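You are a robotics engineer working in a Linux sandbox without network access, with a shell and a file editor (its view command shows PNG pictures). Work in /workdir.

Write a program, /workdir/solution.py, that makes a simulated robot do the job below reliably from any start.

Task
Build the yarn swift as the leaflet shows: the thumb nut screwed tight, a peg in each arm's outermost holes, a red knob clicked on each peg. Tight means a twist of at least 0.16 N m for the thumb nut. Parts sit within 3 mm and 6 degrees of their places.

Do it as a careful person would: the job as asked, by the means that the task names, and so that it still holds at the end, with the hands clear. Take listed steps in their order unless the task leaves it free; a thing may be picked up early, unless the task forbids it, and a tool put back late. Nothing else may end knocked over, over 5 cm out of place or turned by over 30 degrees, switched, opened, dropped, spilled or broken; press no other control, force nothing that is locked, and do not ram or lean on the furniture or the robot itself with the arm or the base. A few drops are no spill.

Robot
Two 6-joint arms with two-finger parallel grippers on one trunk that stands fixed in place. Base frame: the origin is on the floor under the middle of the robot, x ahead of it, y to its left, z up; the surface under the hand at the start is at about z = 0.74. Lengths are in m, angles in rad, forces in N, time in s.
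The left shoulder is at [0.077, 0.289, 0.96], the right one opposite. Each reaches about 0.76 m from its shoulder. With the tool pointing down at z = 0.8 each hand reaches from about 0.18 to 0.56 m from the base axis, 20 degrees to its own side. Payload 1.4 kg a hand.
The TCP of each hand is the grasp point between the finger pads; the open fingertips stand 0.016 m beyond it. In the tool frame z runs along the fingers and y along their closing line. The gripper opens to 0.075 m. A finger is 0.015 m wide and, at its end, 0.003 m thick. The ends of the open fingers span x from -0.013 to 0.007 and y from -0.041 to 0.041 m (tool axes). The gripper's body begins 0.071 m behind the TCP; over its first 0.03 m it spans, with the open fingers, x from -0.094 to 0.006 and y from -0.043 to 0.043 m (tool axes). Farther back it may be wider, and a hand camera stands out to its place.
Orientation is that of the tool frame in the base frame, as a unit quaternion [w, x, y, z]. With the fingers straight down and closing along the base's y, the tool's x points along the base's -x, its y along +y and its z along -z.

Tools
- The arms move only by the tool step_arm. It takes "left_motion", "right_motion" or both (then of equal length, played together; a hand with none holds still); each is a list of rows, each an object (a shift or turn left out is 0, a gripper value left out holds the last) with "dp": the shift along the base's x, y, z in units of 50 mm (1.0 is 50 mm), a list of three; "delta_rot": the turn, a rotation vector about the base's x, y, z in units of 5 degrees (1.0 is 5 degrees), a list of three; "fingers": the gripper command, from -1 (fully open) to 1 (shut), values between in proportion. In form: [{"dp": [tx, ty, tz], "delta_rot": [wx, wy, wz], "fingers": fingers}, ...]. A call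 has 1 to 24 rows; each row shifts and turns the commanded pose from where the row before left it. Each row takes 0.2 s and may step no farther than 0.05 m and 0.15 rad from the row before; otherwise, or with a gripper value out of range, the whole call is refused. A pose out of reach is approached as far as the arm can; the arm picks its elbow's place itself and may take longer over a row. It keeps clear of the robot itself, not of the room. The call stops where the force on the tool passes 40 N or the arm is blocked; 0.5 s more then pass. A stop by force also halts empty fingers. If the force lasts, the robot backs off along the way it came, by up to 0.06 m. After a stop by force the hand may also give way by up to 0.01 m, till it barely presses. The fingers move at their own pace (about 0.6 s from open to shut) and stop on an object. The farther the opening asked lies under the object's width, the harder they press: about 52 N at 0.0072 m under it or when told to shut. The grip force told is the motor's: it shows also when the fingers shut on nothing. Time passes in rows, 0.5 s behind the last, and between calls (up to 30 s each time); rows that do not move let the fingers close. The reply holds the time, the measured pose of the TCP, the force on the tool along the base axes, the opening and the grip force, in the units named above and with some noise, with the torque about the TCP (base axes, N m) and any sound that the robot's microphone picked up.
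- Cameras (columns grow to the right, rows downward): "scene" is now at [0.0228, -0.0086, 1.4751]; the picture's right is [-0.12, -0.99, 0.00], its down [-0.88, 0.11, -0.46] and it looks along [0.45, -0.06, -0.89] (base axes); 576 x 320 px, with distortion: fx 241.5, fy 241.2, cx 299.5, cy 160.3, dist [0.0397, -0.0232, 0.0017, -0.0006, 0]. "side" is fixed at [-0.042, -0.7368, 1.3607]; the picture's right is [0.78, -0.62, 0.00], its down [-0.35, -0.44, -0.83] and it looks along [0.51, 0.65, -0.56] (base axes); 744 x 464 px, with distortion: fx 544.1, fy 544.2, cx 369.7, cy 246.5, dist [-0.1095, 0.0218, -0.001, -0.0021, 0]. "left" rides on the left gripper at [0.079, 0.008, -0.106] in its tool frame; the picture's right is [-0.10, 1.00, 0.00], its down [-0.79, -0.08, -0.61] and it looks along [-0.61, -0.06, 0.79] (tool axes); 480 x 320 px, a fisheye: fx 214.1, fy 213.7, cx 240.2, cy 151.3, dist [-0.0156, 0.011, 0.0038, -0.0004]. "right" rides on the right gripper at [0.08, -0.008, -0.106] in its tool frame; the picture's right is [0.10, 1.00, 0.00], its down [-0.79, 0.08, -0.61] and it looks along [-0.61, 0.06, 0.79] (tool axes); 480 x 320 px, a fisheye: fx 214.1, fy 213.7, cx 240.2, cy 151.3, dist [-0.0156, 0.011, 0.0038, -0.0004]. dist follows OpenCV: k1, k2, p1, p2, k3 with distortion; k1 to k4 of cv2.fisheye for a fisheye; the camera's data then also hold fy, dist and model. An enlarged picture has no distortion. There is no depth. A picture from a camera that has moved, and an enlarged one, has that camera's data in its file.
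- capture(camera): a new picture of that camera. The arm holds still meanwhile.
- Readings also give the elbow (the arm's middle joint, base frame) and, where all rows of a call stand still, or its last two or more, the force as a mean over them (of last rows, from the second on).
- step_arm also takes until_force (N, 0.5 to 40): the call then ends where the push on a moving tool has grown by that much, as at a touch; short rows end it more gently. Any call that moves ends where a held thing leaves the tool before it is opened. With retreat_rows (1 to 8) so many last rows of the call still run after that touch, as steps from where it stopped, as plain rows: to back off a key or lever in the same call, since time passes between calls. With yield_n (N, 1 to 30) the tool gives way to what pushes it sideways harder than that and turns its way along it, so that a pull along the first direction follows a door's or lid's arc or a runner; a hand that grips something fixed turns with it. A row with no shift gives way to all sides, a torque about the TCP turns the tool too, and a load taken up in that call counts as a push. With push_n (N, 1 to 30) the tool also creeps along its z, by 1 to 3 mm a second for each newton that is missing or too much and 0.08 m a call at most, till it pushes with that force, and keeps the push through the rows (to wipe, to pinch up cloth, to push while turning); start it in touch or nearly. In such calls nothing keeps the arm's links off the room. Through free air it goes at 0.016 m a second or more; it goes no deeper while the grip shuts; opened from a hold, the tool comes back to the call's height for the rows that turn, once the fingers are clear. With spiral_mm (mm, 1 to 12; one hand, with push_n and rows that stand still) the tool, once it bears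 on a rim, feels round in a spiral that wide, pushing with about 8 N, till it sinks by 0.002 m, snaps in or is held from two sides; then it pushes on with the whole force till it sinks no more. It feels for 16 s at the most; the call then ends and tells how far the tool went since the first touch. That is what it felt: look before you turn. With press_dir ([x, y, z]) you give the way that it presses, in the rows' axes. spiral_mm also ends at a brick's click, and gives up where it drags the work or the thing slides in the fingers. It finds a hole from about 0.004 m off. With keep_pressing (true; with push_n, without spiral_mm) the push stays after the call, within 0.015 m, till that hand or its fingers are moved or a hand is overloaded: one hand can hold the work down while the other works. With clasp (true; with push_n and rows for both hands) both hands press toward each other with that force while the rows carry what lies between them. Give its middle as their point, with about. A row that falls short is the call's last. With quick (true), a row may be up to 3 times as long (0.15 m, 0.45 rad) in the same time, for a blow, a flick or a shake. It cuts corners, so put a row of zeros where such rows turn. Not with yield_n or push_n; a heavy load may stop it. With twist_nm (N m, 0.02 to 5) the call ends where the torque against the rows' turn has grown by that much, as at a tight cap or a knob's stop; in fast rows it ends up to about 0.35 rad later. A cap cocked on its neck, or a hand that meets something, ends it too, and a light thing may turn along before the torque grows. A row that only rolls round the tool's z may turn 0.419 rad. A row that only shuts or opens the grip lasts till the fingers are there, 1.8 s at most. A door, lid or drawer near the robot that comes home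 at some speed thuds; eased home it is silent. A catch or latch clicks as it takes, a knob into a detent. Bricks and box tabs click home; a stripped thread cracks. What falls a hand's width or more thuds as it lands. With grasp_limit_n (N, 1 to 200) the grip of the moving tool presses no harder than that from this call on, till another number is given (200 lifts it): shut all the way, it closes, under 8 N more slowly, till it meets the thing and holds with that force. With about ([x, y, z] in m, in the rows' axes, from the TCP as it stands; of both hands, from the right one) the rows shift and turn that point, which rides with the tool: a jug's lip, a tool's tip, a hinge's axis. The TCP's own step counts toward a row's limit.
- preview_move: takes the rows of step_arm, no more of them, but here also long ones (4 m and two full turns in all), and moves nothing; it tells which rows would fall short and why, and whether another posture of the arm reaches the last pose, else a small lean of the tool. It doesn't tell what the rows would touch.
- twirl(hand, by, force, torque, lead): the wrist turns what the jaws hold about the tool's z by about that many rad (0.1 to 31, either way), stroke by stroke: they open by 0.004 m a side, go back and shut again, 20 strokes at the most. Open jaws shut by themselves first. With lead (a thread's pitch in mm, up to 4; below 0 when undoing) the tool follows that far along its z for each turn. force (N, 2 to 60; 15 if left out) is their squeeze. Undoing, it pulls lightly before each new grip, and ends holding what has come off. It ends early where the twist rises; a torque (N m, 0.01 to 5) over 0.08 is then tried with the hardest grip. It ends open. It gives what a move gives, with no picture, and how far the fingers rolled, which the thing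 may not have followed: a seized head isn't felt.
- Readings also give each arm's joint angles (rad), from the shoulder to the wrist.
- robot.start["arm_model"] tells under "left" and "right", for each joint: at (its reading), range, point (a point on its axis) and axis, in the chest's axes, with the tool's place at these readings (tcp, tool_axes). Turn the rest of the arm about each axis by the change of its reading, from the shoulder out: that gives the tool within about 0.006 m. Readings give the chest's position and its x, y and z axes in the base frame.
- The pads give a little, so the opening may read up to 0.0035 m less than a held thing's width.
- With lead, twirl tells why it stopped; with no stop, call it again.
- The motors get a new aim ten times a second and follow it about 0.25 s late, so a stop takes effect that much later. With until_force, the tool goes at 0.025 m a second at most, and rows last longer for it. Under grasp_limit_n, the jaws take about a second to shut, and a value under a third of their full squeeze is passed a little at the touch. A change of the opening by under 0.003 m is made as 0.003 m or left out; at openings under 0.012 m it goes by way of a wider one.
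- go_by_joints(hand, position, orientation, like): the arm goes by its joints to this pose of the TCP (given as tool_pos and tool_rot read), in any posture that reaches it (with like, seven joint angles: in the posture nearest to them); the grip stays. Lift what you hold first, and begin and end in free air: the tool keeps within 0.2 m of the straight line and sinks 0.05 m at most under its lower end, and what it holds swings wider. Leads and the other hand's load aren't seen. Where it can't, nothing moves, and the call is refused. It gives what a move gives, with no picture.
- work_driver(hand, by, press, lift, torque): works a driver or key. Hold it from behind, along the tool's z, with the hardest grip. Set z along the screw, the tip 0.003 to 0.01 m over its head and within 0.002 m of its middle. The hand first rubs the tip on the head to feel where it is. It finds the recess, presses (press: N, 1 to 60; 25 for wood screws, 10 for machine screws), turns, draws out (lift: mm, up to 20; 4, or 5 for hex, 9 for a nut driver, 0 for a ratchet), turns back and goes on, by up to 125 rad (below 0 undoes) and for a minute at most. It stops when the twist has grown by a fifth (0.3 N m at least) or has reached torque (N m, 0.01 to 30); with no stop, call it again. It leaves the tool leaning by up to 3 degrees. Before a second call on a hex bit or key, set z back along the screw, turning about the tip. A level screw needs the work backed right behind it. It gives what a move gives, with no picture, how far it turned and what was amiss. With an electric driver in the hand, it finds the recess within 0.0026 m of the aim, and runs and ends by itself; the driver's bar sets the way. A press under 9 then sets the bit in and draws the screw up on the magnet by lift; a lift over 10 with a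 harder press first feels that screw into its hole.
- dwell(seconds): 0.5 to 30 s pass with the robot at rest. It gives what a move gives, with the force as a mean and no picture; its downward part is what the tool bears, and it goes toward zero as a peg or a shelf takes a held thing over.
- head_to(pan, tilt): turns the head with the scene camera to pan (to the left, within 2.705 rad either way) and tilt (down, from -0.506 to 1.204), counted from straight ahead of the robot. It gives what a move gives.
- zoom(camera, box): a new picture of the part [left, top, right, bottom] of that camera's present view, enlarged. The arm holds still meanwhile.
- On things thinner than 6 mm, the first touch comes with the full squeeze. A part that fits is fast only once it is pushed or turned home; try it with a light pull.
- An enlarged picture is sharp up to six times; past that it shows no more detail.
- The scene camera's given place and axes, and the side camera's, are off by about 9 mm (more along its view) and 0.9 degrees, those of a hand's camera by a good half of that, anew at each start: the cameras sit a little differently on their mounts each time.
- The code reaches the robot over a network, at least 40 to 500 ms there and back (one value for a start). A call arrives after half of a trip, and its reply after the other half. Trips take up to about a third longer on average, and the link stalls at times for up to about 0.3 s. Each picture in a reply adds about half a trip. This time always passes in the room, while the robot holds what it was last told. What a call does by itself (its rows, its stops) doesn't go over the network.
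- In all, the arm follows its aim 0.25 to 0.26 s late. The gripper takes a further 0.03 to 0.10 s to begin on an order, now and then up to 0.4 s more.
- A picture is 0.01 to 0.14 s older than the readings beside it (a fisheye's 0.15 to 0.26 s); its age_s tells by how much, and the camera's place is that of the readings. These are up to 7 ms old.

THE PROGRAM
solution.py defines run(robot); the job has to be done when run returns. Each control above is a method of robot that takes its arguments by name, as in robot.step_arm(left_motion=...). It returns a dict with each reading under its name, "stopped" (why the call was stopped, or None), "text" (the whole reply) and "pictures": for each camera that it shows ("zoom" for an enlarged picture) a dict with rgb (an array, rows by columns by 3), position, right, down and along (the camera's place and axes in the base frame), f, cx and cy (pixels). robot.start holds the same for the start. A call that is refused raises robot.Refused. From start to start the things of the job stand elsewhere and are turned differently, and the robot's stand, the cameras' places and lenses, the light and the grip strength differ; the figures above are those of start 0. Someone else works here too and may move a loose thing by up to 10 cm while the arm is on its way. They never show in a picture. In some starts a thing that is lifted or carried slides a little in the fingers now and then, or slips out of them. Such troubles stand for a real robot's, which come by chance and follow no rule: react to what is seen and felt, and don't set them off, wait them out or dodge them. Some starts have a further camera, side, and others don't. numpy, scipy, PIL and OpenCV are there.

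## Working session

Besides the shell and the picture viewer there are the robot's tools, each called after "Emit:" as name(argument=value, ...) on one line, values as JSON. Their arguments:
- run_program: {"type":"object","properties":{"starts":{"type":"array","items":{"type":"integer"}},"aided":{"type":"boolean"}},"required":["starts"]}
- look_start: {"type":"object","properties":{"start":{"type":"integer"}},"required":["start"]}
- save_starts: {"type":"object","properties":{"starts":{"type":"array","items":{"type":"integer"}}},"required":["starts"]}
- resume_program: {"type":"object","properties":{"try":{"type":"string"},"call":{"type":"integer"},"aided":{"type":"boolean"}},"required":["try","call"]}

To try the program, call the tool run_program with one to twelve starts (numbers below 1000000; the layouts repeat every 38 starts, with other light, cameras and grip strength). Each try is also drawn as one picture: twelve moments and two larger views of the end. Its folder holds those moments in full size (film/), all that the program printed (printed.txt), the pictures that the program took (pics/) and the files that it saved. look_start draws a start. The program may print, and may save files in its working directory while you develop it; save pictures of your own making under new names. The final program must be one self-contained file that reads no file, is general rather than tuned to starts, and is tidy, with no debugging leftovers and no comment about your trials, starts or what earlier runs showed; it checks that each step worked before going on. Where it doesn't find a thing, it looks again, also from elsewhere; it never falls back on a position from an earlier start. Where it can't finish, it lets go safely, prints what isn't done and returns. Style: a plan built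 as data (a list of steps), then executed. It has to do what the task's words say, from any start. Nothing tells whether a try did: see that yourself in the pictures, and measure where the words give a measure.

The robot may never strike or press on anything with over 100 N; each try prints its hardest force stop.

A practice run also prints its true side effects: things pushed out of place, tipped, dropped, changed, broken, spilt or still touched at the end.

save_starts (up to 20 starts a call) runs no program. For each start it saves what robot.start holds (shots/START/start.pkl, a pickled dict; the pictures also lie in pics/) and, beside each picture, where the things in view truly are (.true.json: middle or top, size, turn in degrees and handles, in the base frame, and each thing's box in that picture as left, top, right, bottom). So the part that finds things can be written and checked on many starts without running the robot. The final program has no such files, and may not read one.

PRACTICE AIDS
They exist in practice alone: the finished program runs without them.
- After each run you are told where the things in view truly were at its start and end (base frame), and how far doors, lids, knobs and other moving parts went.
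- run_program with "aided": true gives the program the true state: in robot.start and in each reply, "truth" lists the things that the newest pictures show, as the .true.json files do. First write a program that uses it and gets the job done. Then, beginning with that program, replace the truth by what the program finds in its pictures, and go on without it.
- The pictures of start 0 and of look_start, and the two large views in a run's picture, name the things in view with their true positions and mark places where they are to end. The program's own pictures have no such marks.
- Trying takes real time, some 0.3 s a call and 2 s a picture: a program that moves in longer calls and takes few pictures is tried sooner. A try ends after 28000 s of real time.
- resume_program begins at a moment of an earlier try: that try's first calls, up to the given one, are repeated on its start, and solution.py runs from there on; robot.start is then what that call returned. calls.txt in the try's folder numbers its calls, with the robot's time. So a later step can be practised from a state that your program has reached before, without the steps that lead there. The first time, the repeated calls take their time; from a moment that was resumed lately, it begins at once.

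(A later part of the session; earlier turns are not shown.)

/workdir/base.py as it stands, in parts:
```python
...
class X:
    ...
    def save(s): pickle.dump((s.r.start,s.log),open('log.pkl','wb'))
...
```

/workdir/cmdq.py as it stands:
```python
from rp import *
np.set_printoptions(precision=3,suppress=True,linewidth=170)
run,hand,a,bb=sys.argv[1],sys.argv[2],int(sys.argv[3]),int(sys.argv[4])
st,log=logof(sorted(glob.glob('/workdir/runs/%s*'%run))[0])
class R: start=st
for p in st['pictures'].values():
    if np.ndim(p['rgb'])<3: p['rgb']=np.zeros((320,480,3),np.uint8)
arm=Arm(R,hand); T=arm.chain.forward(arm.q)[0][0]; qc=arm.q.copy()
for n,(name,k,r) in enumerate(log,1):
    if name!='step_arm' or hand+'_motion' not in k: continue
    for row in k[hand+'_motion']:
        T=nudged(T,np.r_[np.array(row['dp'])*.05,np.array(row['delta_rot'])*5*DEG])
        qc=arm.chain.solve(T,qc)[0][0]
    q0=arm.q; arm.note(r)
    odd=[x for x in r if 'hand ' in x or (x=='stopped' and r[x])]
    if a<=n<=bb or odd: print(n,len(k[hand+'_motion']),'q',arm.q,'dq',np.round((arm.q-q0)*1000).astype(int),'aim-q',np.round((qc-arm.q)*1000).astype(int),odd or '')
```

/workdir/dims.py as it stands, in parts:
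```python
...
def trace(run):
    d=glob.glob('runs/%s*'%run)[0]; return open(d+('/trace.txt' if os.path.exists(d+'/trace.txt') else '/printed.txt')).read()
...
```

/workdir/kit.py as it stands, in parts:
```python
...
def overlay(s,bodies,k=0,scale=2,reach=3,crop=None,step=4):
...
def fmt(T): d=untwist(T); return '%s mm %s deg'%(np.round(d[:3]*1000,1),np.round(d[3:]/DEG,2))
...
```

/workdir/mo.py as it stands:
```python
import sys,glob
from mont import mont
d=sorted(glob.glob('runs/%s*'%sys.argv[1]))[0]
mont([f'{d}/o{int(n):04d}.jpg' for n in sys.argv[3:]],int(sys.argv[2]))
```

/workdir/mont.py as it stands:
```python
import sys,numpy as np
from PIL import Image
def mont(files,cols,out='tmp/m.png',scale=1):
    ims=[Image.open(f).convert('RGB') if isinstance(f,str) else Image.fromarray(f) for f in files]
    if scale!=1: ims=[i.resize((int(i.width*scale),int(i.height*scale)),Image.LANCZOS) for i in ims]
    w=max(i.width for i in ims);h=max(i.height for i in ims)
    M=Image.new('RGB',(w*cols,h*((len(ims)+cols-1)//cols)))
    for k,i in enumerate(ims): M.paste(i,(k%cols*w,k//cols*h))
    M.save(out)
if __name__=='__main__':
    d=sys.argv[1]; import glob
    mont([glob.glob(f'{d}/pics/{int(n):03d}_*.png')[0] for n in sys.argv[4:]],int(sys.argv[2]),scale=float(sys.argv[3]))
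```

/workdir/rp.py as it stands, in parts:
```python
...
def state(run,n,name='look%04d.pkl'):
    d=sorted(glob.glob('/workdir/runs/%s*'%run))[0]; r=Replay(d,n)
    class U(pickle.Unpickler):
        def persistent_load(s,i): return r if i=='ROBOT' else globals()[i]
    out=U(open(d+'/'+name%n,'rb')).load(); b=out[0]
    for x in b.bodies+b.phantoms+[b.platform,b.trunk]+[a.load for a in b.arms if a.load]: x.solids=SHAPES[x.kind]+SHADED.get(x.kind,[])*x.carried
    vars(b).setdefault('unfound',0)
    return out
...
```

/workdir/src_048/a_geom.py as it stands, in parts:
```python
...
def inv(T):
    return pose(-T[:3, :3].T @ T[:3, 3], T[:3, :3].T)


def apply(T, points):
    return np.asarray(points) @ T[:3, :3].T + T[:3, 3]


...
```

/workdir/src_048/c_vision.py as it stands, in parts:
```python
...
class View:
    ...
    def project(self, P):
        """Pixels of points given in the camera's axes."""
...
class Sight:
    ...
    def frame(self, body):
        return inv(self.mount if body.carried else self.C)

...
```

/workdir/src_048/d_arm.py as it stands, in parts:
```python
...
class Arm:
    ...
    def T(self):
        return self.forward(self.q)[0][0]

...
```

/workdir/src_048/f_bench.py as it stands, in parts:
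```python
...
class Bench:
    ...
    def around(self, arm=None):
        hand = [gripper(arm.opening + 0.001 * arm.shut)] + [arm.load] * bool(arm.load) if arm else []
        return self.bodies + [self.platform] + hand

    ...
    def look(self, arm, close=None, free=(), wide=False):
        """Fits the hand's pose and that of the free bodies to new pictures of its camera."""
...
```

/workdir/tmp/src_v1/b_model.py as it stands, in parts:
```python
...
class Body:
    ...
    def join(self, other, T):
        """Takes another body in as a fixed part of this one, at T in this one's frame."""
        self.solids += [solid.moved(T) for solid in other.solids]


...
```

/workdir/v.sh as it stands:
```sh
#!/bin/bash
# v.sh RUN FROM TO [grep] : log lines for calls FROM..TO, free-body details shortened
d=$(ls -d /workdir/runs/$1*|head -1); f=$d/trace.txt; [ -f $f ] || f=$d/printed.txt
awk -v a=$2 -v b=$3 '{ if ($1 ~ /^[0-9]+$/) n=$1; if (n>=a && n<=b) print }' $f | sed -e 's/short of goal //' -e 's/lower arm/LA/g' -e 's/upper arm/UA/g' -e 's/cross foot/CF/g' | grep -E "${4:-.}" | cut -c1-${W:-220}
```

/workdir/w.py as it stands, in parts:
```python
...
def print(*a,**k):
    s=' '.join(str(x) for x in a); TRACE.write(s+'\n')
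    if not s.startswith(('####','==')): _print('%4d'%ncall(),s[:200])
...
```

```bash
cd /workdir && W=260 ./v.sh 048_start83 447 479 | sed -E 's/\| (foot) [^|]*//g' | cut -c1-220; ls runs/048_start83/o04[67]*; python3 mo.py 048_start83 2 467 468 479
```

```text
 447  look [-0.4 1.6 -0.4 0.2 0 0.2] board 0.87 | LA [-1.7 1.0 0 0.2 0.9 -0.5] 1.00/93  | UA [1.1 1.6 0.1 0.9 -0.1 -0.3] 0.84/119  | peg [1.6 1.9 -0.7 2.1 -1.8 -0.3] 0.20/49 
#### done: push peg 2 into an outermost hole 44 calls
== checkpoint real 1417s call 447
 447 turn_arms 0.027 0.140
 447 take <c3.5 right peg@[401, -355, 752] pitch 28 along 0 roll 0 tilt 0>
 448  travel left [260, 370, 1010] off [4.2 0.9 -2.2 -0.1 -0.1 -0.2]
 449  travel right [381, -375, 858] off [0.2 0.9 3.3 -0.2 -0.3 0.1]
 449  inspect right peg@[401, -355, 752]
 451   look [-0 -5 11 -1 0 -0] board 0.91 | peg [0.2 0.2 0 0 0 0.1] 0.98/131 
 453  trim 1 x [2.0 -3.0 0.3 -0.2 -0.2 -0.2] -> [1.5 -0.7 -0.1 0 0.1 0.2] left 0.7
 454  grip 0.000 ->0.0125
 455  look [0.5 1.5 -0.6 0.2 -0.1 0.1] board 0.98 | peg [1.4 0 0 0 0 0] 0.98/41 
 455  forget peg@[402, -353, 752]
 456  -> take True
 456 insert right UA@[374, -30, 807] 
 457  travel right [527, -46, 911] off [2.2 -2.0 0.4 0.4 0 -0.5]
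 457  watcher right 
 458   travel left [350, 240, 1030] off [-2.4 0.8 2.3 -0.1 0.1 0.4]
 459   look [-2.4 1.2 -0.2 -0.2 -0.2 0] board 0.93
 459  line_up right UA@[374, -30, 807]  0.015 left 0
 461   look [-0.7 0.5 0.6 0.2 0.5 0.1] board 1.00 | peg [-0.4 0.2 1.0 0 0.2 0.1] 0.92/103  | LA [-0.2 -0.6 -0.1 -0.7 0.2 0.4] 0.83/35  | UA [-0.6 0.1 -0.2 0.1 0.9 -0.1] 1.00/119 
 462   cross [0.1 0 0.1 0 -1.0 0] 0.96/54  base 1.00/67  
 465   trim 3 x [5 -2 -18 0 0 -1] -> [0.2 -0.2 0.1 0 -0.6 1.2] left 0.4
 466   look [-0.7 0 -0.7 -0.1 0.2 0.1] board 1.00 | peg [-0.1 0.1 0 0 0.1 0] 0.78/50  | LA [-0.5 0 0 0.2 -0.1 -0.2] 0.00/0  | UA [0 0.5 0 -0.1 -0.2 -0.3] 0.99/73 
 467   cross [0.2 0 0 0 -0.4 0] 0.98/53  base 0.98/63  
 471   trim 4 x [0.9 -0.5 1.4 -0.2 -0.6 0.9] -> [-0.3 -0.3 1.7 -0.3 -0.4 0.5] left 0.9
 472  soft  [0.2 -0.1 -0.1 0 0 -0.1] F [-2.9 -0.7 1.2] tz -0.02 open 0.0125
 472  press_peg right  
 473   soft  [0.9 -0.8 -3.4 -0.7 0.1 -0.5] F [-9.4 -3.5 0.3] tz -0.07 open 0.0125
 474   press [0 0 -7.0] went [-0.8 -1.2 -4.6 -0.6 0.2 -0.1] F [4 2 10]
 475   soft  [1.3 3.9 5.9 0 -0.5 0.7] F [8.1 3.6 0.1] tz 0.06 open 0.0125
 475   -> press_peg True
 475  let_go right 0.060
 476   grip 0.026 ->0.0257
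 479  look [-0.6 2.5 -2.1 -0.1 -0.6 -0.1] board 1.00 | LA [-1.6 -1.1 -0.1 -0.3 -0.3 -1.7] 0.88/32  | UA [-1.1 1.6 -0.1 -0.2 0.4 -2.1] 1.00/112  | peg [-3.2 -3.2 -1.1 -0.1 0 -2.1] 0.97/143 
#### done: push peg 3 into an outermost hole 32 calls
== checkpoint real 1611s call 479
 479 turn_arms 0.074 0.140
 479 take <c3.6 right peg@[401, -309, 752] pitch 28 along 0 roll 0 tilt 0>
runs/048_start83/o0461.jpg
runs/048_start83/o0462.jpg
runs/048_start83/o0466.jpg
runs/048_start83/o0467.jpg
runs/048_start83/o0479.jpgTraceback (most recent call last):
  File "/workdir/mo.py", line 4, in <module>
    mont([f'{d}/o{int(n):04d}.jpg' for n in sys.argv[3:]],int(sys.argv[2]))
    ~~~~^^^^^^^^^^^^^^^^^^^^^^^^^^^^^^^^^^^^^^^^^^^^^^^^^^^^^^^^^^^^^^^^^^^
  File "/workdir/mont.py", line 4, in mont
    ims=[Image.open(f).convert('RGB') if isinstance(f,str) else Image.fromarray(f) for f in files]
         ~~~~~~~~~~^^^
    fp = builtins.open(filename, "rb")
FileNotFoundError: [Errno 2] No such file or directory: 'runs/048_start83/o0468.jpg'
```

```bash
cd /workdir && W=260 ./v.sh 048_start83 403 447 | sed -E 's/\| (foot) [^|]*//g' | cut -c1-200 | tail -36; ls runs/048_start83/o04[34]* | tr '\n' ' '; python3 cmdq.py 048_start83 right 436 448 | cut -c1-150
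```

```text
 413  watcher right 
 414   travel left [350, 240, 1030] off [-3.7 -0.3 3.4 0 -0.3 0.1]
 415   look [-0.8 -0.4 -0.4 0.2 0.1 0.1] board 0.90
 415  line_up right UA@[372, -30, 807]  0.015 left 0
 417   look [-2.2 0.1 -8.3 0.3 0.2 -0.1] board 0.86 | peg [0.3 0.1 0.2 0 -0.3 0] 0.39/90  | LA [-0.4 1.3 -0.1 0.9 -0.5 -0.6] 1.00/42  | UA [1.2 0.4 -0.1 -0.2 -1.6 -1.0] 0.88/109 
 418   cross [0 0.1 -0.1 0 -0.9 0] 0.23/13  base 0.91/103  IGNORED
 420   trim 2 x [3.6 5.3 -8.2 0.5 -1.5 -0.9] -> [-0.5 0.7 0.2 0.4 -1.4 0.7] left 1.1
 421   look [0.1 0.3 0 0.1 0 0] board 0.00 | peg [0.1 0 0.1 0 -0.1 0] 0.37/59  | LA [1.2 0 0 -0.9 -0.7 0] 0.00/0  | UA [0.1 -1.2 0.1 -1.0 1.3 0] 0.87/53 
 422   cross [0.1 0.2 -1.0 0 -1.9 0] 0.92/24  base 0.99/98  
 424   trim 2 x [-0.8 -1.0 4.6 -1.0 1.9 0.7] -> [0 -0.4 -0.7 -1.4 2.2 0.7] left 1.0
 425   look [0.5 -0.1 0.8 0 -0.2 0] board 0.00 | peg [1.0 -0.1 -0.5 -0.1 -1.0 0] 0.21/62  | LA [-0.5 0.4 0 1.2 0.6 0.1] 0.00/0  | UA [0.4 0.6 0 0.7 -1.3 0.1] 0.93/97 
 426   cross [-0.3 0.3 -0.6 0 -1.9 0] 0.59/22  base 0.89/109  
 428   trim 2 x [-1.1 -0.4 -4.1 -1.2 3.9 0.8] -> [-0.6 0.4 0.6 -1.1 1.1 3.9] left 1.2
 429   look [0.2 0 0.5 0 -0.1 0] board 0.00 | peg [-1 -0 -12 -0 11 0] 0.26/58  | LA [0 0.5 0 0 -0.4 -0.1] 0.00/0  | UA [0.5 0 0 -0.4 0 -0.1] 0.88/52 
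 430   cross [1.1 0.1 -2.6 0 2.8 0] 0.07/45  base 0.90/106  IGNORED
 433   trim 3 x [-1 1 13 0 -10 4] -> [-0.4 -0.6 0.4 2.5 -1.0 -7.8] left 1.2
 434   look [-1.7 -0.5 -0.4 -0.1 0.3 -0.2] board 1.00 | peg [0.1 0 0.2 0 -0.1 0] 0.25/55  | LA [-0.3 -1.9 0.2 0.1 -0.4 0.2] 1.00/16  | UA [-1.9 0.4 0.2 -0.1 -0.3 -0.1] 0.89/93 
 435   cross [0.5 0 -1.2 0 -2.0 0] 0.17/23  base 0.76/102  IGNORED
 436   trim 1 x [-0.4 0.9 0 2.5 -1.5 -7.7] -> [0.1 0.8 -0.1 2.7 -1.5 -5.2] left 1.4
 437   look [0.1 0.1 -0.1 -0.1 0 0.1] board 0.00 | peg [0.1 -0.1 0 0 0 0] 0.25/56  | LA [1.8 0.1 -0.1 -0.4 0.4 0.2] 1.00/14  | UA [0 -1.8 -0.1 0.4 0.4 -0.1] 0.93/89 
 438   cross [0.4 0 -0.9 0 2.9 0] 0.14/28  base 0.88/102  IGNORED
 438   trim 0 x [-0.2 -0.7 1.1 3.3 -1.0 -5.3] -> [-0.2 -0.7 1.1 3.3 -1.0 -5.3] left 1.5
 439  soft  [0.2 0 -0.7 -0.2 0 -0.1] F [-1.6 -2.6 0.6] tz 0.01 open 0.0125
 439  press_peg right  
 440   soft  [1.7 1.1 -6.6 0 -0.3 0.1] F [3.9 3.2 2.6] tz 0.02 open 0.0125
 441   push 4 [2.2 1.7 -3.3 0.1 -0.3 -0.1] F [-0.2 0.2 8.5] tz -0.05 open 0.0125
 442   press [0 0 -7.0] went [-0.2 -0.2 -1.0 -0.1 0 -0.1] F [-0.2 0.3 9.4]
 443   soft  [0.3 -0.4 0.5 -0.2 -0.2 0.3] F [-3.9 -4.3 -0.7] tz -0.05 open 0.0125
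 443   -> press_peg True
 443  let_go right 0.060
 444   grip 0.026 ->0.0257
 447  look [-0.4 1.6 -0.4 0.2 0 0.2] board 0.87 | LA [-1.7 1.0 0 0.2 0.9 -0.5] 1.00/93  | UA [1.1 1.6 0.1 0.9 -0.1 -0.3] 0.84/119  | peg [1.6 1.9 -0.7 2.1 -1.8 -0.3] 0.20/49 
#### done: push peg 2 into an outermost hole 44 calls
== checkpoint real 1417s call 447
 447 turn_arms 0.027 0.140
 447 take <c3.5 right peg@[401, -355, 752] pitch 28 along 0 roll 0 tilt 0>
runs/048_start83/o0430.jpg runs/048_start83/o0434.jpg runs/048_start83/o0435.jpg runs/048_start83/o0437.jpg runs/048_start83/o0438.jpg runs/048_start83/o0447.jpg 436 3 q [0.995 0.395 1.671 1.163 1.458 0.828] dq [-2 -1  2  1 -1 42] aim-q [  2  -2 -10   8  -1  23] 
439 5 q [0.996 0.433 1.672 1.162 1.458 0.826] dq [ 0 38  1 -1 -1 -2] aim-q [ 0 23 -9 10 -2  9] 
440 15 q [1.036 0.302 1.901 0.938 1.52  0.97 ] dq [  41 -131  229 -225   63  144] aim-q [  6 -11  16 -30  17  20] 
441 3 q [1.038 0.306 1.91  0.926 1.521 0.968] dq [  1   4   9 -11   1  -3] aim-q [ -1  43  17 -34  29  -7] 
442 4 q [1.038 0.308 1.912 0.924 1.523 0.97 ] dq [ 1  2  2 -2  1  3] aim-q [ -1  42  23 -31  34   6] 
443 6 q [0.983 0.343 1.829 1.006 1.447 0.915] dq [-55  36 -83  82 -75 -56] aim-q [ -5  20 -27  27 -12 -11] 
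444 1 q [0.983 0.344 1.829 1.007 1.446 0.912] dq [ 0  0  0  1 -2 -2] aim-q [ -5  19 -27  26 -10  -9] 
445 5 q [0.981 0.286 1.66  1.231 1.448 0.911] dq [  -2  -57 -169  223    2   -2] aim-q [  2 -21 -28  28  -4   9] 
```

```bash
cd /workdir && W=260 ./v.sh 048_start83 403 413 | cut -c1-170;  python3 mo.py 048_start83 2 417 418 425 422 437 438 447; python3 -c "
from PIL import Image; print(Image.open('tmp/m.png').size)"
```

```text
 403  look [0.2 0.9 0.2 0.2 -0.1 0] board 0.96 | foot [0 0.3 0 0 0 0.6] 0.88/74  | LA [0 0.1 0.2 -1.0 0 0.5] 0.88/274  | UA [0.1 0 0.2 -0.2 1.1 0.2] 0.98/119  | peg [1.2 
#### done: push peg 1 into an outermost hole 38 calls
== checkpoint real 1307s call 403
 403 turn_arms 0.028 0.140
 403 take <c3.2 right peg@[401, -264, 752] pitch -12 along 0 roll 0 tilt 0>
 404  travel left [260, 370, 1010] off [-2.8 -0.3 -0.9 -0.6 1.0 -0.1]
 405  travel right [409, -256, 863] off [-1.6 0.5 1.9 0.1 0.2 -0.5]
 405  inspect right peg@[401, -264, 752]
 407   look [2.7 1.6 1.4 0.2 -0.3 0.2] board 0.85 | peg [0 -0.6 0 0 0 0] 1.00/50 
 408  trim 0 x [0.9 -0.5 0.6 0.2 -0.4 -0.1] -> [0.9 -0.5 0.6 0.2 -0.4 -0.1] left 0.5
 409  grip 0.000 ->0.0125
 410  look [0.6 -0.3 0.4 0 0 0.1] board 0.80 | peg [-0.3 -0.4 0 0 0 0] 0.94/17 
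 410  forget peg@[401, -265, 752]
 411  -> take True
 411 insert right UA@[372, -30, 807] 
 413  travel right [213, -21, 907] off [-0.7 0.4 2.7 0.2 0.6 0]
 413  watcher right 
(1920, 1920)
```

View /workdir/tmp/m.png

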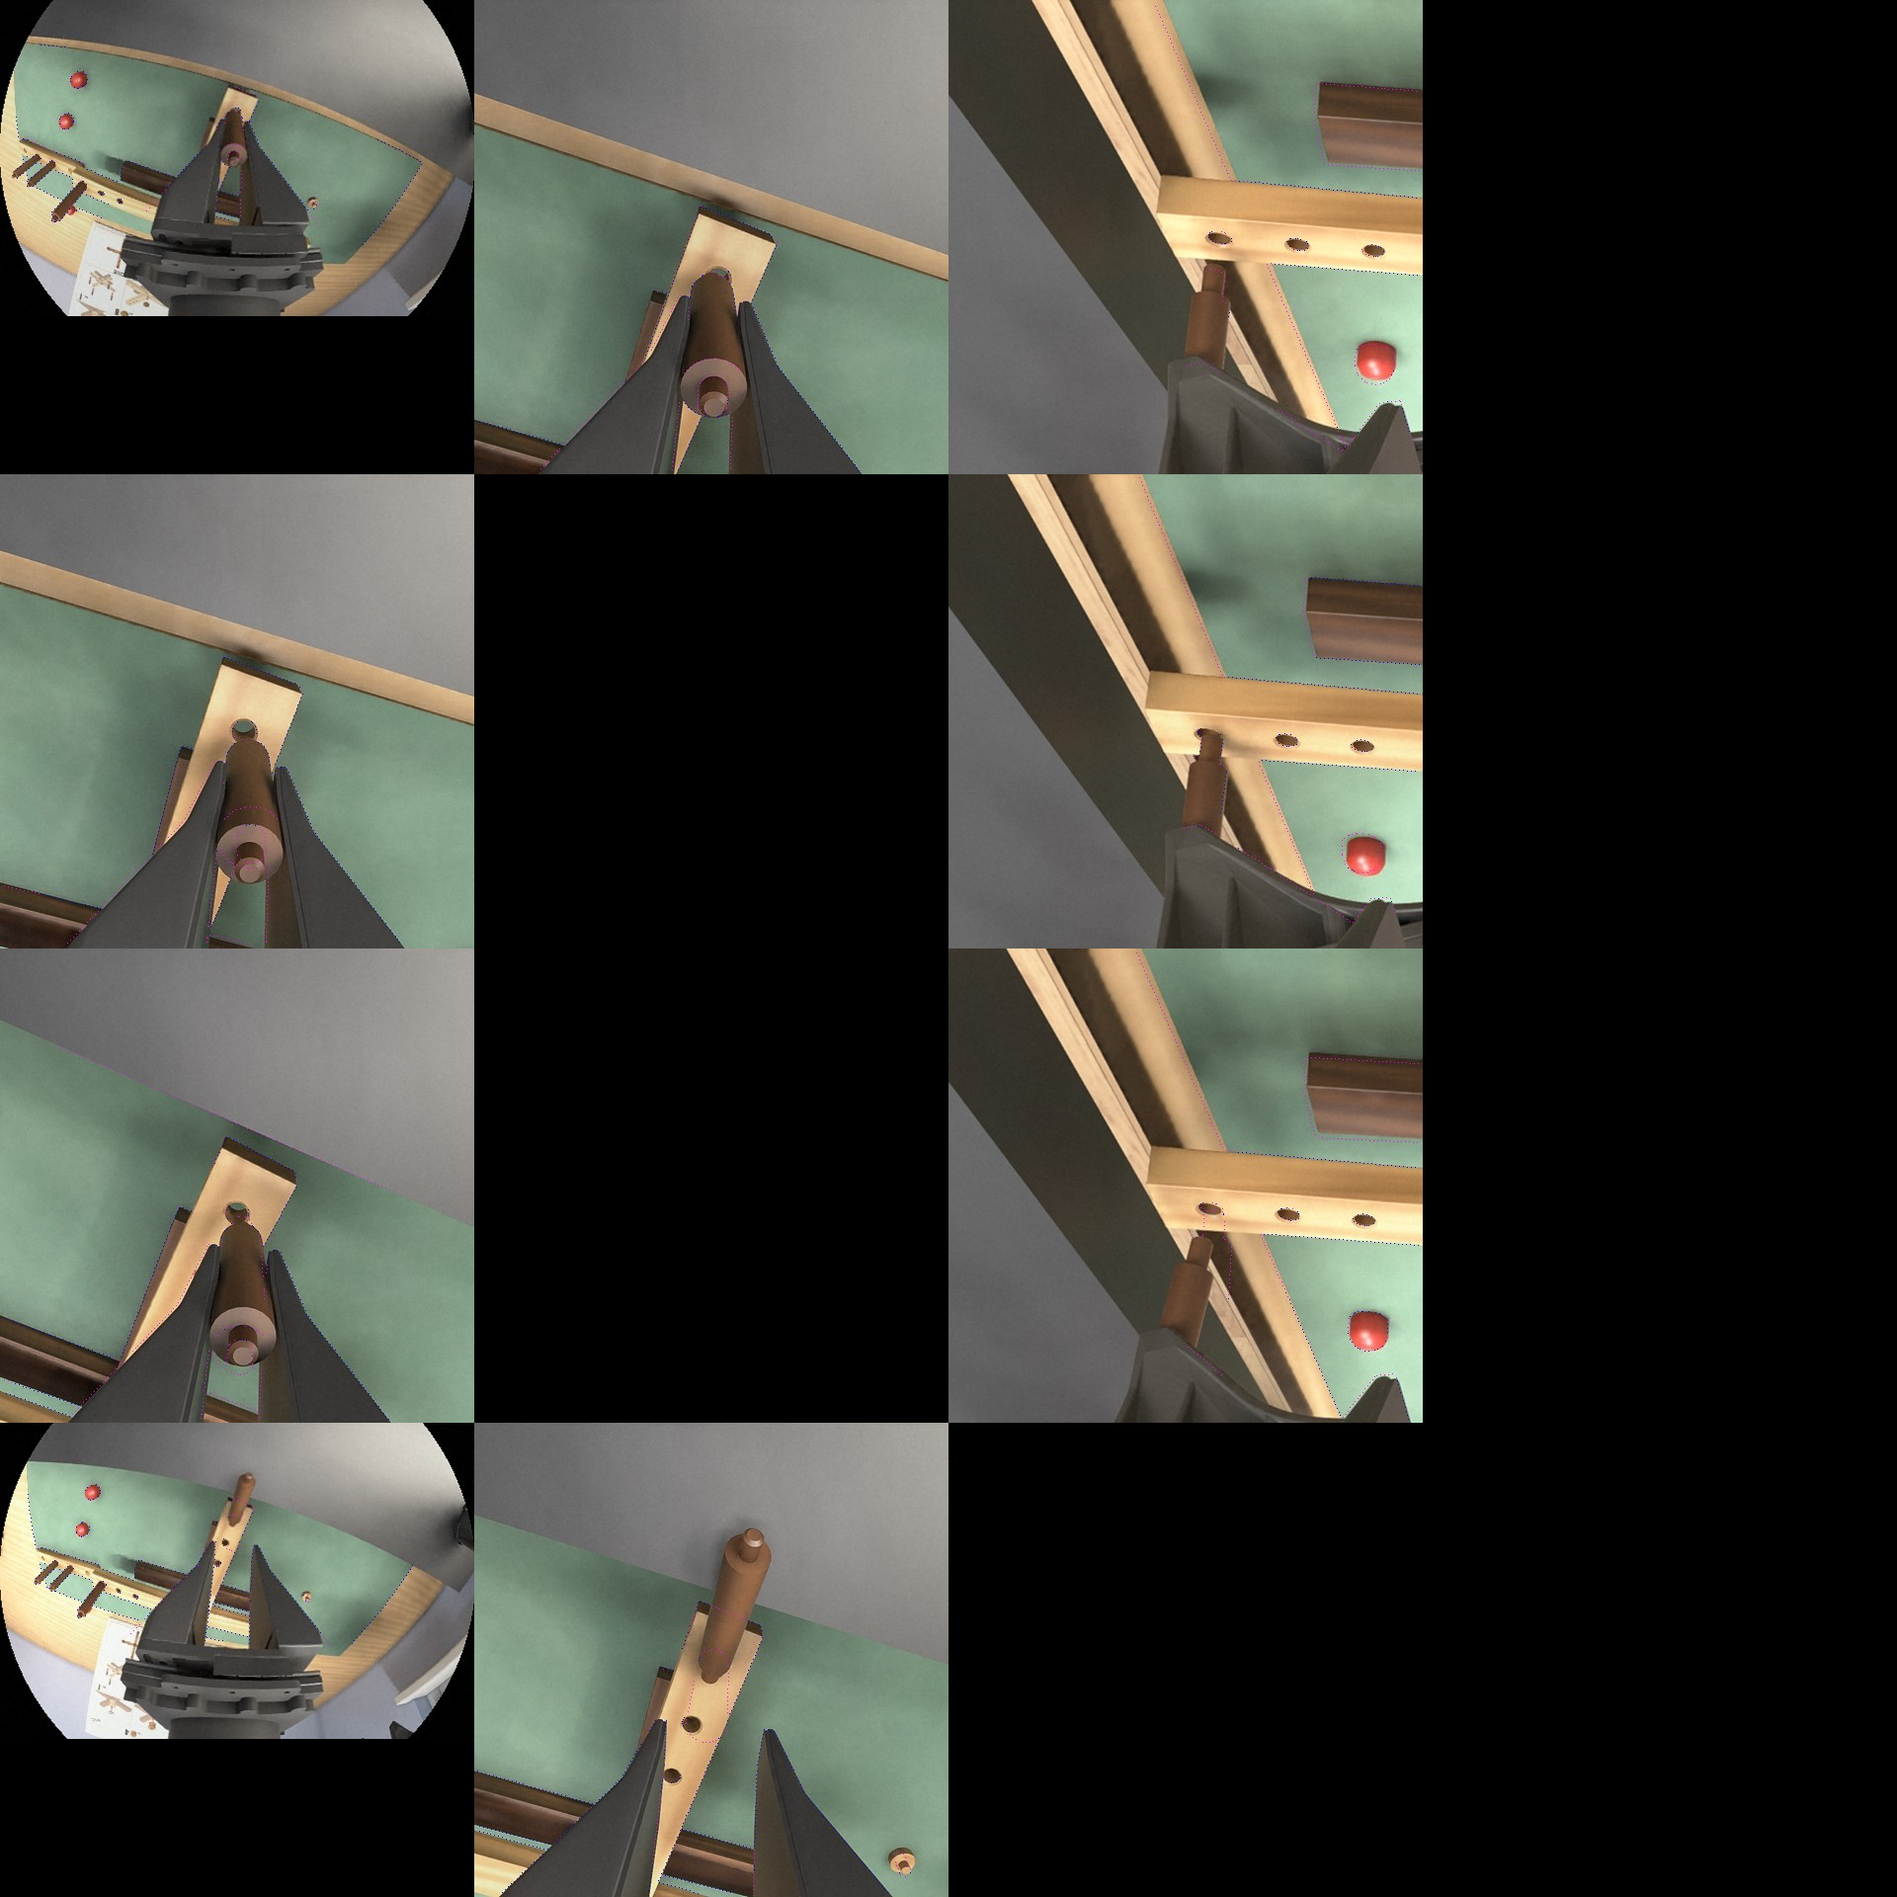

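```bash
cd /workdir && sed -n 75,213p src/c_vision.py; cat > t55.py <<'E'
from rp import *
run,n=sys.argv[1],int(sys.argv[2])
b,(arm,close,free,wide)=state(run,n); part=free[0]; T=part.T.copy()
sight=b.look(arm,close,free,wide); print(part.support,part.seen,fmt(inv(T)@part.T))
k=len(sight.views)-1; u,v=(sight.views[k].project(apply(sight.frame(part),part.middle))*4).astype(int)
im=overlay(sight,b.around(arm),k,4,step=3)[max(v-420,0):v+480,max(u-260,0):u+260]
Image.fromarray(im).save('tmp/m.png')
E
python3 t55.py 048_start83 417
```

```text
        for solid in body.solids:
            d = solid.hit(origin, local) - 0.002 * solid.hollow
            nearer = d < depth
            depth[nearer], stuff[nearer], owner[nearer] = d[nearer], solid.stuff, index
    return depth, stuff, owner


class Outline:
    """Points on the edges that a view should show, with the contrast expected across each."""

    def __init__(self, view, placed, only=None, step=4.0):
        found = [np.zeros((0, 8))]
        for index, (body, M) in enumerate(placed):
            if only is None or body in only:
                found += [self._contour(view, solid, M, index, step) for solid in body.solids]
        found = np.vstack(found)
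        P, out, owner, stuff = found[:, :3], found[:, 3:6], found[:, 6].astype(int), found[:, 7]
        far = np.linalg.norm(P, axis=1)
        aside = out * far[:, None] / view.f[0]
        depth, seen, whose = (a.reshape(4, -1) for a in cast(
            placed, unit(np.vstack([P + k * aside for k in (-2.0, -0.6, 0.6, 3.0)]))))
        contrast = PALETTE[:, seen[2]] - PALETTE[:, seen[1]]
        keep = ((seen[0] == stuff) & (seen[1] == stuff) & (whose[1] == owner)
                & (np.abs(depth[1] - far) < 0.008) & (depth[2] > far - 0.003)
                & (seen[2] == seen[3]) & (seen[2] != STUFF.index("unknown"))
                & (seen[2] != STUFF.index("finger"))
                & (np.linalg.norm(contrast[0], axis=1) > 0.12))
        self.P, self.out, self.owner = P[keep], out[keep], owner[keep]
        self.contrast = contrast[:, keep] / np.maximum((contrast[:, keep] ** 2).sum(2, keepdims=True), 0.03)
        self.uv = view.project(self.P)
        along = view.project(self.P + 1e-5 * np.cross(self.out, unit(self.P))) - self.uv
        normal = unit(along[:, ::-1] * [1, -1])
        across = ((view.project(self.P + 1e-5 * self.out) - self.uv) * normal).sum(1) / 1e-5
        self.normal, self.scale = normal * np.sign(across)[:, None], np.abs(across)

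    @staticmethod
    def _contour(view, solid, M, index, step):
        origin = inv(M)[:3, 3]
        a, b, n, m = solid.pieces.transpose(1, 0, 2)
        rim = (((a - origin) * n).sum(1) > 0) != (((a - origin) * m).sum(1) > 0)
        if solid.hollow:
            rim = (np.abs(n[:, 2] - m[:, 2]) > 0.5) & (np.abs(a[:, 2] - origin[2])
                                                       < np.abs(solid.centre[2] - origin[2]))
        a, b, outward = apply(M, a[rim]), apply(M, b[rim]), (n + m)[rim]
        ua, ub = view.project(a), view.project(b)
        length = np.linalg.norm(ub - ua, axis=1) * (view.shows(ua, -20) | view.shows(ub, -20))
        length = np.cumsum(np.minimum(length, 100) * (a[:, 2] > 0.01))
        if not len(length) or length[-1] < step:
            return np.zeros((0, 8))
        marks = np.arange(step / 2, length[-1], step)
        k = np.searchsorted(length, marks)
        t = (length[k] - marks) / np.diff(np.r_[0, length])[k]
        P = b[k] + t[:, None] * (a - b)[k]
        out = unit(np.cross((b - a)[k], P))
        if solid.hollow:
            outward = outward * [1, 1, 0]
        out *= np.sign((out * (outward[k] @ M[:3, :3].T)).sum(1))[:, None]
        rows = np.c_[P, out, np.full(len(P), index), np.full(len(P), solid.stuff)]
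        return rows[view.shows(view.project(P))]

    def likeness(self, change):
        """How well changes of colour, one row for each point, agree with the expected ones."""
        wanted = self.contrast[:, :, None]
        share = (change * wanted).sum(-1)
        amiss = np.sqrt(np.maximum((change ** 2).sum(-1) * (wanted ** 2).sum(-1) - share ** 2, 0))
        return (share - 0.5 * amiss).max(0)

    def measure(self, view, reach):
        """How many pixels outward each edge truly lies, and whether it was found."""
        s = np.arange(-reach - 3, reach + 4)
        profile = read(view.features, self.uv[:, None] + s[:, None] * self.normal[:, None])
        like = self.likeness(profile[:, 4:] - profile[:, :-4])
        peak = (like[:, 1:-1] >= like[:, :-2]) & (like[:, 1:-1] >= like[:, 2:])
        like, s = like[:, 1:-1] * peak, s[3:-3]
        best = (np.minimum(like, 0.8) * np.exp(-0.6 * (s / reach) ** 2)).argmax(1)
        offset, found = s[best].astype(float), like[np.arange(len(best)), best] > 0.25
        fine = np.arange(-2.5, 2.6, 0.5)
        for _ in range(2):
            colour = read(view.smooth, self.uv[:, None]
                          + (offset[:, None] + fine)[..., None] * self.normal[:, None])
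            inner, outer = colour[:, :2].mean(1, keepdims=True), colour[:, -2:].mean(1, keepdims=True)
            share = ((colour - inner) * (outer - inner)).sum(-1) / (((outer - inner) ** 2).sum(-1) + 1)
            offset += np.clip(5.5 * (0.5 - np.clip(share, 0, 1).mean(1)), -1, 1)
        return offset, found

    def scan(self, view, motions, width):
        """Mean likeness of the outline after each of many motions in the camera's axes."""
        if not len(self.P):
            return np.zeros(len(motions))
        uv = view.project(np.einsum("mij,nj->nmi", motions[:, :3, :3], self.P) + motions[:, :3, 3])
        blurred = cv2.GaussianBlur(view.features, (0, 0), 0.5 * width)
        aside = width * self.normal[:, None]
        like = self.likeness(read(blurred, uv + aside) - read(blurred, uv - aside))
        return (np.clip(like, 0, 0.8) * view.shows(uv)).mean(0)


class Sight:
    """Pictures from one standing camera, whose pose C in the room is known to within cov.

    mount is the camera's pose in the tool's frame, where carried bodies are given.
    """

    def __init__(self, views, C, cov, mount=None):
        self.views, self.C, self.cov, self.mount = list(views), C, cov, mount

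    def frame(self, body):
        return inv(self.mount if body.carried else self.C)

    def place(self, bodies):
        return [(body, self.frame(body) @ body.T) for body in bodies]

    def aim(self, bodies, span, marks):
        """Turns the camera to where the edges of the marks agree best with the first view."""
        view = self.views[0]
        for span, count in ((span, 15), (span / 5, 7)):
            outline = Outline(view, self.place(bodies), marks, 9)
            grid = np.linspace(-span, span, count)
            turns = list(itertools.product(grid, grid, np.linspace(-span, span, 5) * 0.7))
            motions = np.array([pose(R=turn(w)) for w in turns])
            score = outline.scan(view, motions, max(2.0, view.f[0] * (grid[1] - grid[0]) * 0.7))
            self.C = self.C @ inv(motions[score.argmax()])

    def seek(self, body, bodies, axis, about, turns, span, pace=0.002):
        """Moves a body to where it best agrees with the first view: turned about an axis by
        any of these angles, and shifted across that axis by up to span."""
        view, frame, start, best = self.views[0], self.frame(body), body.T, (-np.inf,)
        steps = np.arange(-span, span + 1e-9, pace)
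        shifts = np.array(list(itertools.product(steps, steps))) @ np.eye(3)[axis == 0]
        width = max(2.0, view.f[0] * pace / np.linalg.norm(apply(frame, about)))
        for group in np.array_split(turns, int(np.ptp(turns) / 0.28) + 1):
            body.place(turned(start, axis * group.mean(), about))
            poses = np.repeat([turned(start, axis * angle, about) for angle in group], len(shifts), 0)
            poses[:, :3, 3] += np.tile(shifts, (len(group), 1))
            outline = Outline(view, self.place(bodies), body.family, 6)
            score = outline.scan(view, frame @ poses @ inv(frame @ body.T), width)
            score -= 0.03 * np.add.outer(np.abs(group), np.linalg.norm(shifts, axis=1) / (span + pace)).ravel()
            best = max(best, (score.max(), poses[score.argmax()]), key=lambda b: b[0])
        body.place(best[1])

0.3888888888888889 90 [0.3 0.1 0.2] mm [-0.01 -0.27 -0.01] deg
```

View /workdir/tmp/m.png

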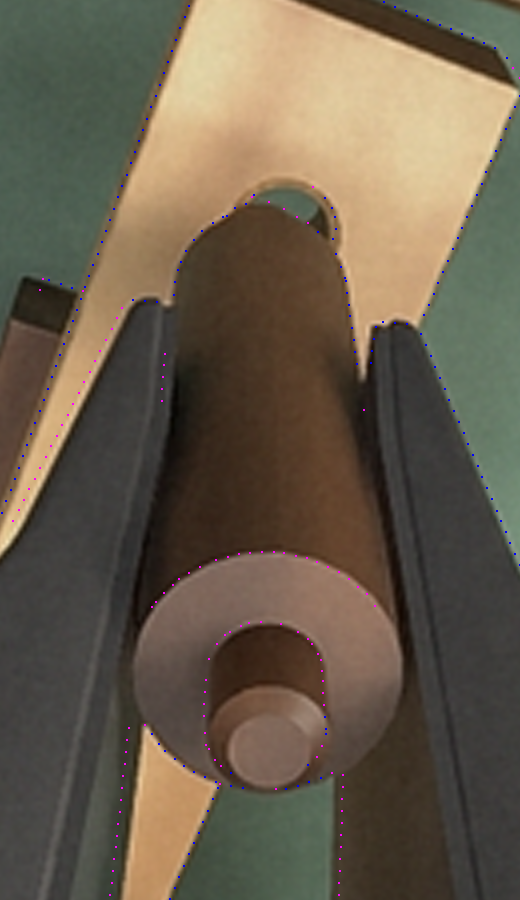

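```bash
cd /workdir && python3 - <<'E'
from PIL import Image
d='runs/048_start26/o%04d.jpg'
ims=[Image.open(d%n) for n in (540,544,545,557,566,567)]
ims=[i.crop((i.width-480,0,i.width,480)) for i in ims]
m=Image.new('RGB',(1440,960))
for k,i in enumerate(ims): m.paste(i,(480*(k%3),480*(k//3)))
m.save('tmp/m.png')
E
grep -E "^ *(526) +take|^ *49[0-9] take" runs/048_start26/trace.txt;  python3 cmdq.py 048_start26 right 565 576 | cut -c1-150
```

```text
 493 take <c2.2 left knob@[353, 206, 749] pitch 4 along 0 roll 0 tilt 0>
 526 take <c2.5 right knob@[356, -435, 749] pitch 4 along 0 roll 0 tilt 0>
565 3 q [0.515 0.273 1.836 1.272 1.422 0.537] dq [-2  4 -3  3  1 26] aim-q [ -6  -2 -14  15   0  21] 
568 5 q [0.515 0.332 1.836 1.273 1.422 0.536] dq [ 1 60  1  1 -1 -2] aim-q [ -1  17 -18  17   2   4] 
569 9 q [0.53  0.227 1.967 1.163 1.429 0.51 ] dq [  14 -106  130 -110    7  -25] aim-q [ 10 -15  16 -50  29  -7] 
570 4 q [0.527 0.239 1.969 1.157 1.428 0.513] dq [-3 13  3 -6 -1  2] aim-q [  2  31   2 -95  52   3] 
571 4 q [0.524 0.248 1.97  1.155 1.425 0.513] dq [-2  8  1 -2 -4  1] aim-q [   0   45    7 -153   73   25] 
572 4 q [0.525 0.259 1.97  1.154 1.425 0.516] dq [ 1 11 -1 -1  1  2] aim-q [  -3   49   11 -195   82   25] 
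573 4 q [0.526 0.272 1.97  1.155 1.425 0.522] dq [ 1 13  0  2  0  6] aim-q [  -4   54   12 -241   96   23] 
574 4 q [0.526 0.293 1.97  1.154 1.424 0.524] dq [-1 22  0 -1 -1  2] aim-q [  -3   52   13 -284  110   30] 
575 4 q [0.525 0.367 1.98  0.825 1.528 0.539] dq [  -1   74   10 -329  103   15] aim-q [-3  7  4 -7 19 19] 
576 3 q [0.525 0.368 1.978 0.825 1.526 0.537] dq [ 0  1 -1  0 -2 -2] aim-q [ -1   1 -16  18   3   4] 
```

View /workdir/tmp/m.png

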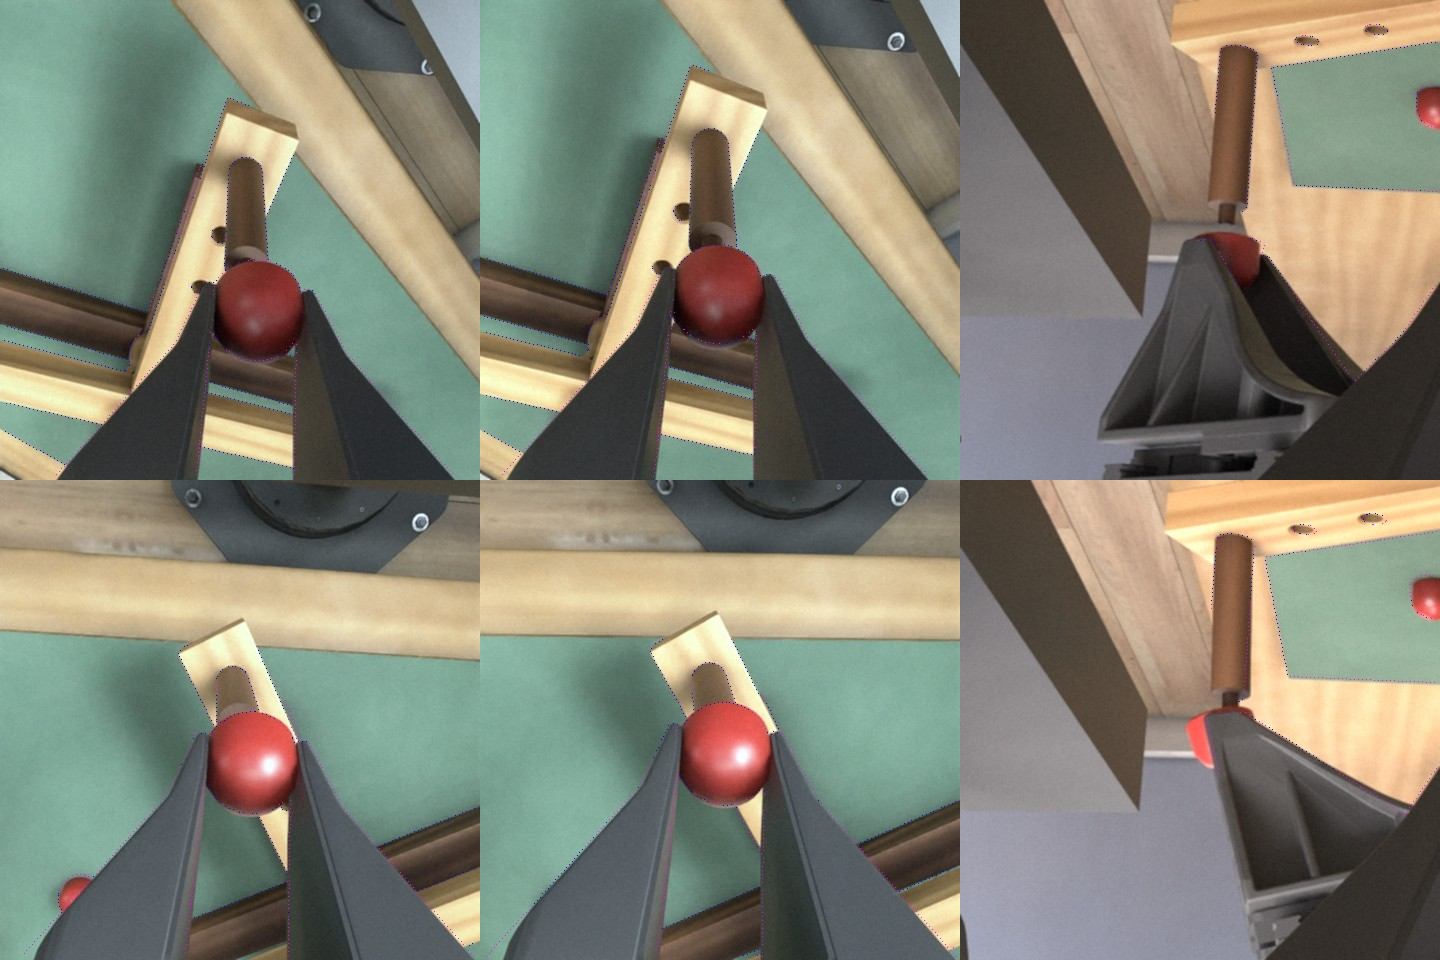

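```bash
cd /workdir && cat > st.py <<'E'
import re,glob,sys,collections,numpy as np
H=collections.defaultdict(list);C=collections.defaultdict(list);F=collections.defaultdict(list);J=[];P=collections.Counter();PF=[]
for run in sys.argv[1:]:
 for d in sorted(glob.glob('runs/%s*'%run)):
  if not glob.glob(d+'/trace.txt'): continue
  tag=d.split('start')[1]; kind=None; mode=None; last=None
  for l in open(d+'/trace.txt'):
    w=l.split()
    if len(w)<2 or not w[0].isdigit(): continue
    if w[1]=='take': kind=re.search(r'(?:left|right) ([a-z ]+)@',l).group(1)
    if w[1] in('line_up',): mode='hand'
    elif w[1]=='let_go': mode='final' if mode=='hand' else None
    elif w[1] in('recover','take','set_down','screw','push_arms'): mode=None
    if w[1]=='look' and mode:
        m=re.findall(r'\| %s \[([^\]]*)\] ([\d.]+)/(\d+)'%kind,l)
        if m:
            v,s,n=m[0 if mode=='hand' else -1]; v=np.array(v.split(),float)
            (H if mode=='hand' else F)[kind].append((float(s),int(n),tag+':'+w[0]))
            if mode=='hand' and (np.linalg.norm(v[:3])>3 or np.abs(v[3:]).max()>3): J.append('%s:%s %s %s %s'%(tag,w[0],kind,v.tolist(),s))
        if mode=='final': mode=None
    if w[1]=='cross':
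        m=re.search(r'\] ([\d.]+)/(\d+)',l); C[kind].append((float(m.group(1)),int(m.group(2)),'IGNORED' in l,tag+':'+w[0]))
    if w[1]=='press' and kind=='knob': last=(round(np.linalg.norm(np.array(re.search(r'\[([^\]]*)\]',l).group(1).split(),float))),re.search(r'F \[([^\]]*)\]',l).group(1).split()[-1])
    if w[1]=='press_knob': last=(0,0)
    if w[1]=='->' and w[2]=='press_knob': P[last[0],w[3]]+=1
for k in H:
    s=np.array([x[0] for x in H[k]]); print('%-10s hand n%d pct5/25/50 %s low:'%(k,len(s),np.percentile(s,[5,25,50]).round(2)),' '.join('%s=%.2f'%(x[2],x[0]) for x in sorted(H[k])[:8] if x[0]<.62))
    print('           cross n%d ignored %d:'%(len(C[k]),sum(x[2] for x in C[k])),' '.join('%s=%.2f/%d'%(x[3],x[0],x[1]) for x in C[k] if x[2])[:330])
    print('           final',' '.join('%s=%.2f/%d'%(x[2],x[0],x[1]) for x in sorted(F[k])[:6]))
print('\n'.join(J)); print(sorted(P.items()))
E
python3 st.py 044 046 048
```

```text
cross foot hand n87 pct5/25/50 [0.81 0.86 0.91] low: 
           cross n64 ignored 1: 22:44=0.54/188
           final 
spacer     hand n70 pct5/25/50 [0.46 0.66 0.75] low: 40:113=0.21 53:167=0.34 40:109=0.40 49:154=0.46 53:163=0.47 10:274=0.49 10:271=0.51 49:151=0.53
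           cross n55 ignored 4: 14:106=0.48/44 25:125=0.53/34 25:177=0.55/33 25:184=0.50/36
           final 
washer     hand n50 pct5/25/50 [0.89 0.92 0.95] low: 
           cross n40 ignored 1: 20:128=0.33/18
           final 
lower arm  hand n48 pct5/25/50 [0.85 0.92 0.94] low: 
           cross n40 ignored 0: 
           final 14:179=0.82/283 23:189=0.89/274 20:169=0.93/274 25:307=0.94/188 38:197=0.95/243 19:209=0.95/266
upper arm  hand n61 pct5/25/50 [0.83 0.92 0.95] low: 
           cross n40 ignored 0: 
           final 23:222=0.86/229 40:214=0.93/220 24:187=0.96/235 46:231=0.97/170 25:339=0.97/203 49:269=0.97/224
nut        hand n54 pct5/25/50 [0.39 0.64 0.77] low: 10:399=0.35 22:214=0.38 53:319=0.39 10:403=0.39 10:406=0.39 22:219=0.39 53:315=0.44 53:310=0.52
           cross n54 ignored 3: 10:407=0.50/12 53:311=0.45/20 53:316=0.50/26
           final 22:228=0.53/126 40:243=0.62/131 25:427=0.66/121 14:247=0.68/114 53:329=0.68/118 46:260=0.68/123
peg        hand n188 pct5/25/50 [0.73 0.88 0.93] low: 83:425=0.21 83:434=0.25 83:437=0.25 83:429=0.26 83:421=0.37 83:417=0.39
           cross n188 ignored 12: 14:457=0.00/0 53:464=1.00/6 53:543=1.00/4 53:589=1.00/7 22:372=0.00/0 23:508=0.00/0 41:476=0.00/0 41:481=1.00/5 83:418=0.23/13 83:430=0.07/45 83:435=0.17/23 83:438=0.14/28
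           final 83:447=0.20/49 23:524=0.86/109 49:627=0.86/198 46:442=0.92/128 22:490=0.94/118 40:427=0.94/123
knob       hand n189 pct5/25/50 [0.59 0.71 0.82] low: 46:656=0.00 46:661=0.00 23:552=0.51 20:539=0.55 23:544=0.56 14:567=0.57 27:519=0.57 23:591=0.59
           cross n181 ignored 70: 10:728=0.83/6 10:768=1.00/4 10:776=1.00/7 10:792=1.00/8 10:839=1.00/7 14:526=0.00/0 14:531=0.00/0 19:654=0.00/0 19:658=0.00/0 19:661=0.75/4 19:664=0.00/0 19:719=0.00/0 19:724=0.00/0 49:643=1.00/8 49:651=1.00/8 49:654=1.00/8 49:681=0.00/0 49:686=0.00/0 49:774=0.53/19 53:622=0.00/0 53:627=0.00/0 53:632=0.00/0 53:720=0.00/0 53:725=
           final 
10:141 cross foot [3.8, -0.2, 0.5, 0.1, 1.5, 0.2] 0.85
10:209 cross foot [-1.5, 0.5, -1.9, 0.1, 3.7, 0.3] 0.80
10:328 lower arm [2.1, 0.2, 3.8, -0.2, -0.5, -0.4] 0.93
10:392 nut [-1.0, -1.0, -4.0, -0.0, 12.0, 0.0] 0.63
19:231 upper arm [0.0, -0.1, -4.3, 0.0, -3.5, -0.1] 0.93
49:245 upper arm [3.7, 0.3, -0.9, -0.1, -0.5, -0.6] 0.94
53:84 cross foot [3.2, -0.3, 0.2, 0.1, 0.2, 0.6] 0.92
53:310 nut [-3.0, -0.0, 0.0, 0.0, 12.0, 0.0] 0.52
21:171 upper arm [-1.8, 0.1, -3.0, -0.1, 5.8, 0.2] 0.97
21:179 upper arm [1.4, 0.4, 1.2, 0.0, -3.4, 0.2] 0.78
23:204 upper arm [1.4, -0.3, 3.0, 0.0, -0.3, 0.5] 0.97
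25:168 spacer [-1.3, 0.4, 1.3, 0.0, 3.6, 0.1] 0.75
25:288 lower arm [1.5, 0.2, 2.8, 0.7, -2.3, 1.1] 0.83
25:321 upper arm [1.4, 0.4, 4.0, 0.0, 0.0, 0.3] 0.97
26:544 knob [1.0, 0.0, 2.0, 0.0, -20.0, 0.0] 0.71
27:43 cross foot [0.5, 0.2, -4.1, 0.0, -4.6, -0.3] 0.79
27:62 cross foot [3.0, 0.1, 1.1, 0.1, -1.5, 0.2] 0.98
27:137 lower arm [2.2, 0.3, 2.7, -0.5, -0.7, -0.7] 0.93
27:169 upper arm [2.3, -0.1, 2.8, 0.0, 0.4, -0.1] 0.96
83:389 peg [-1.0, -0.1, 3.1, -0.2, 1.1, 0.0] 0.76
83:429 peg [-1.0, -0.0, -12.0, -0.0, 11.0, 0.0] 0.26
[((12, 'True'), 5), ((15, 'True'), 55), ((18, 'True'), 5), ((23, 'False'), 1)]
```

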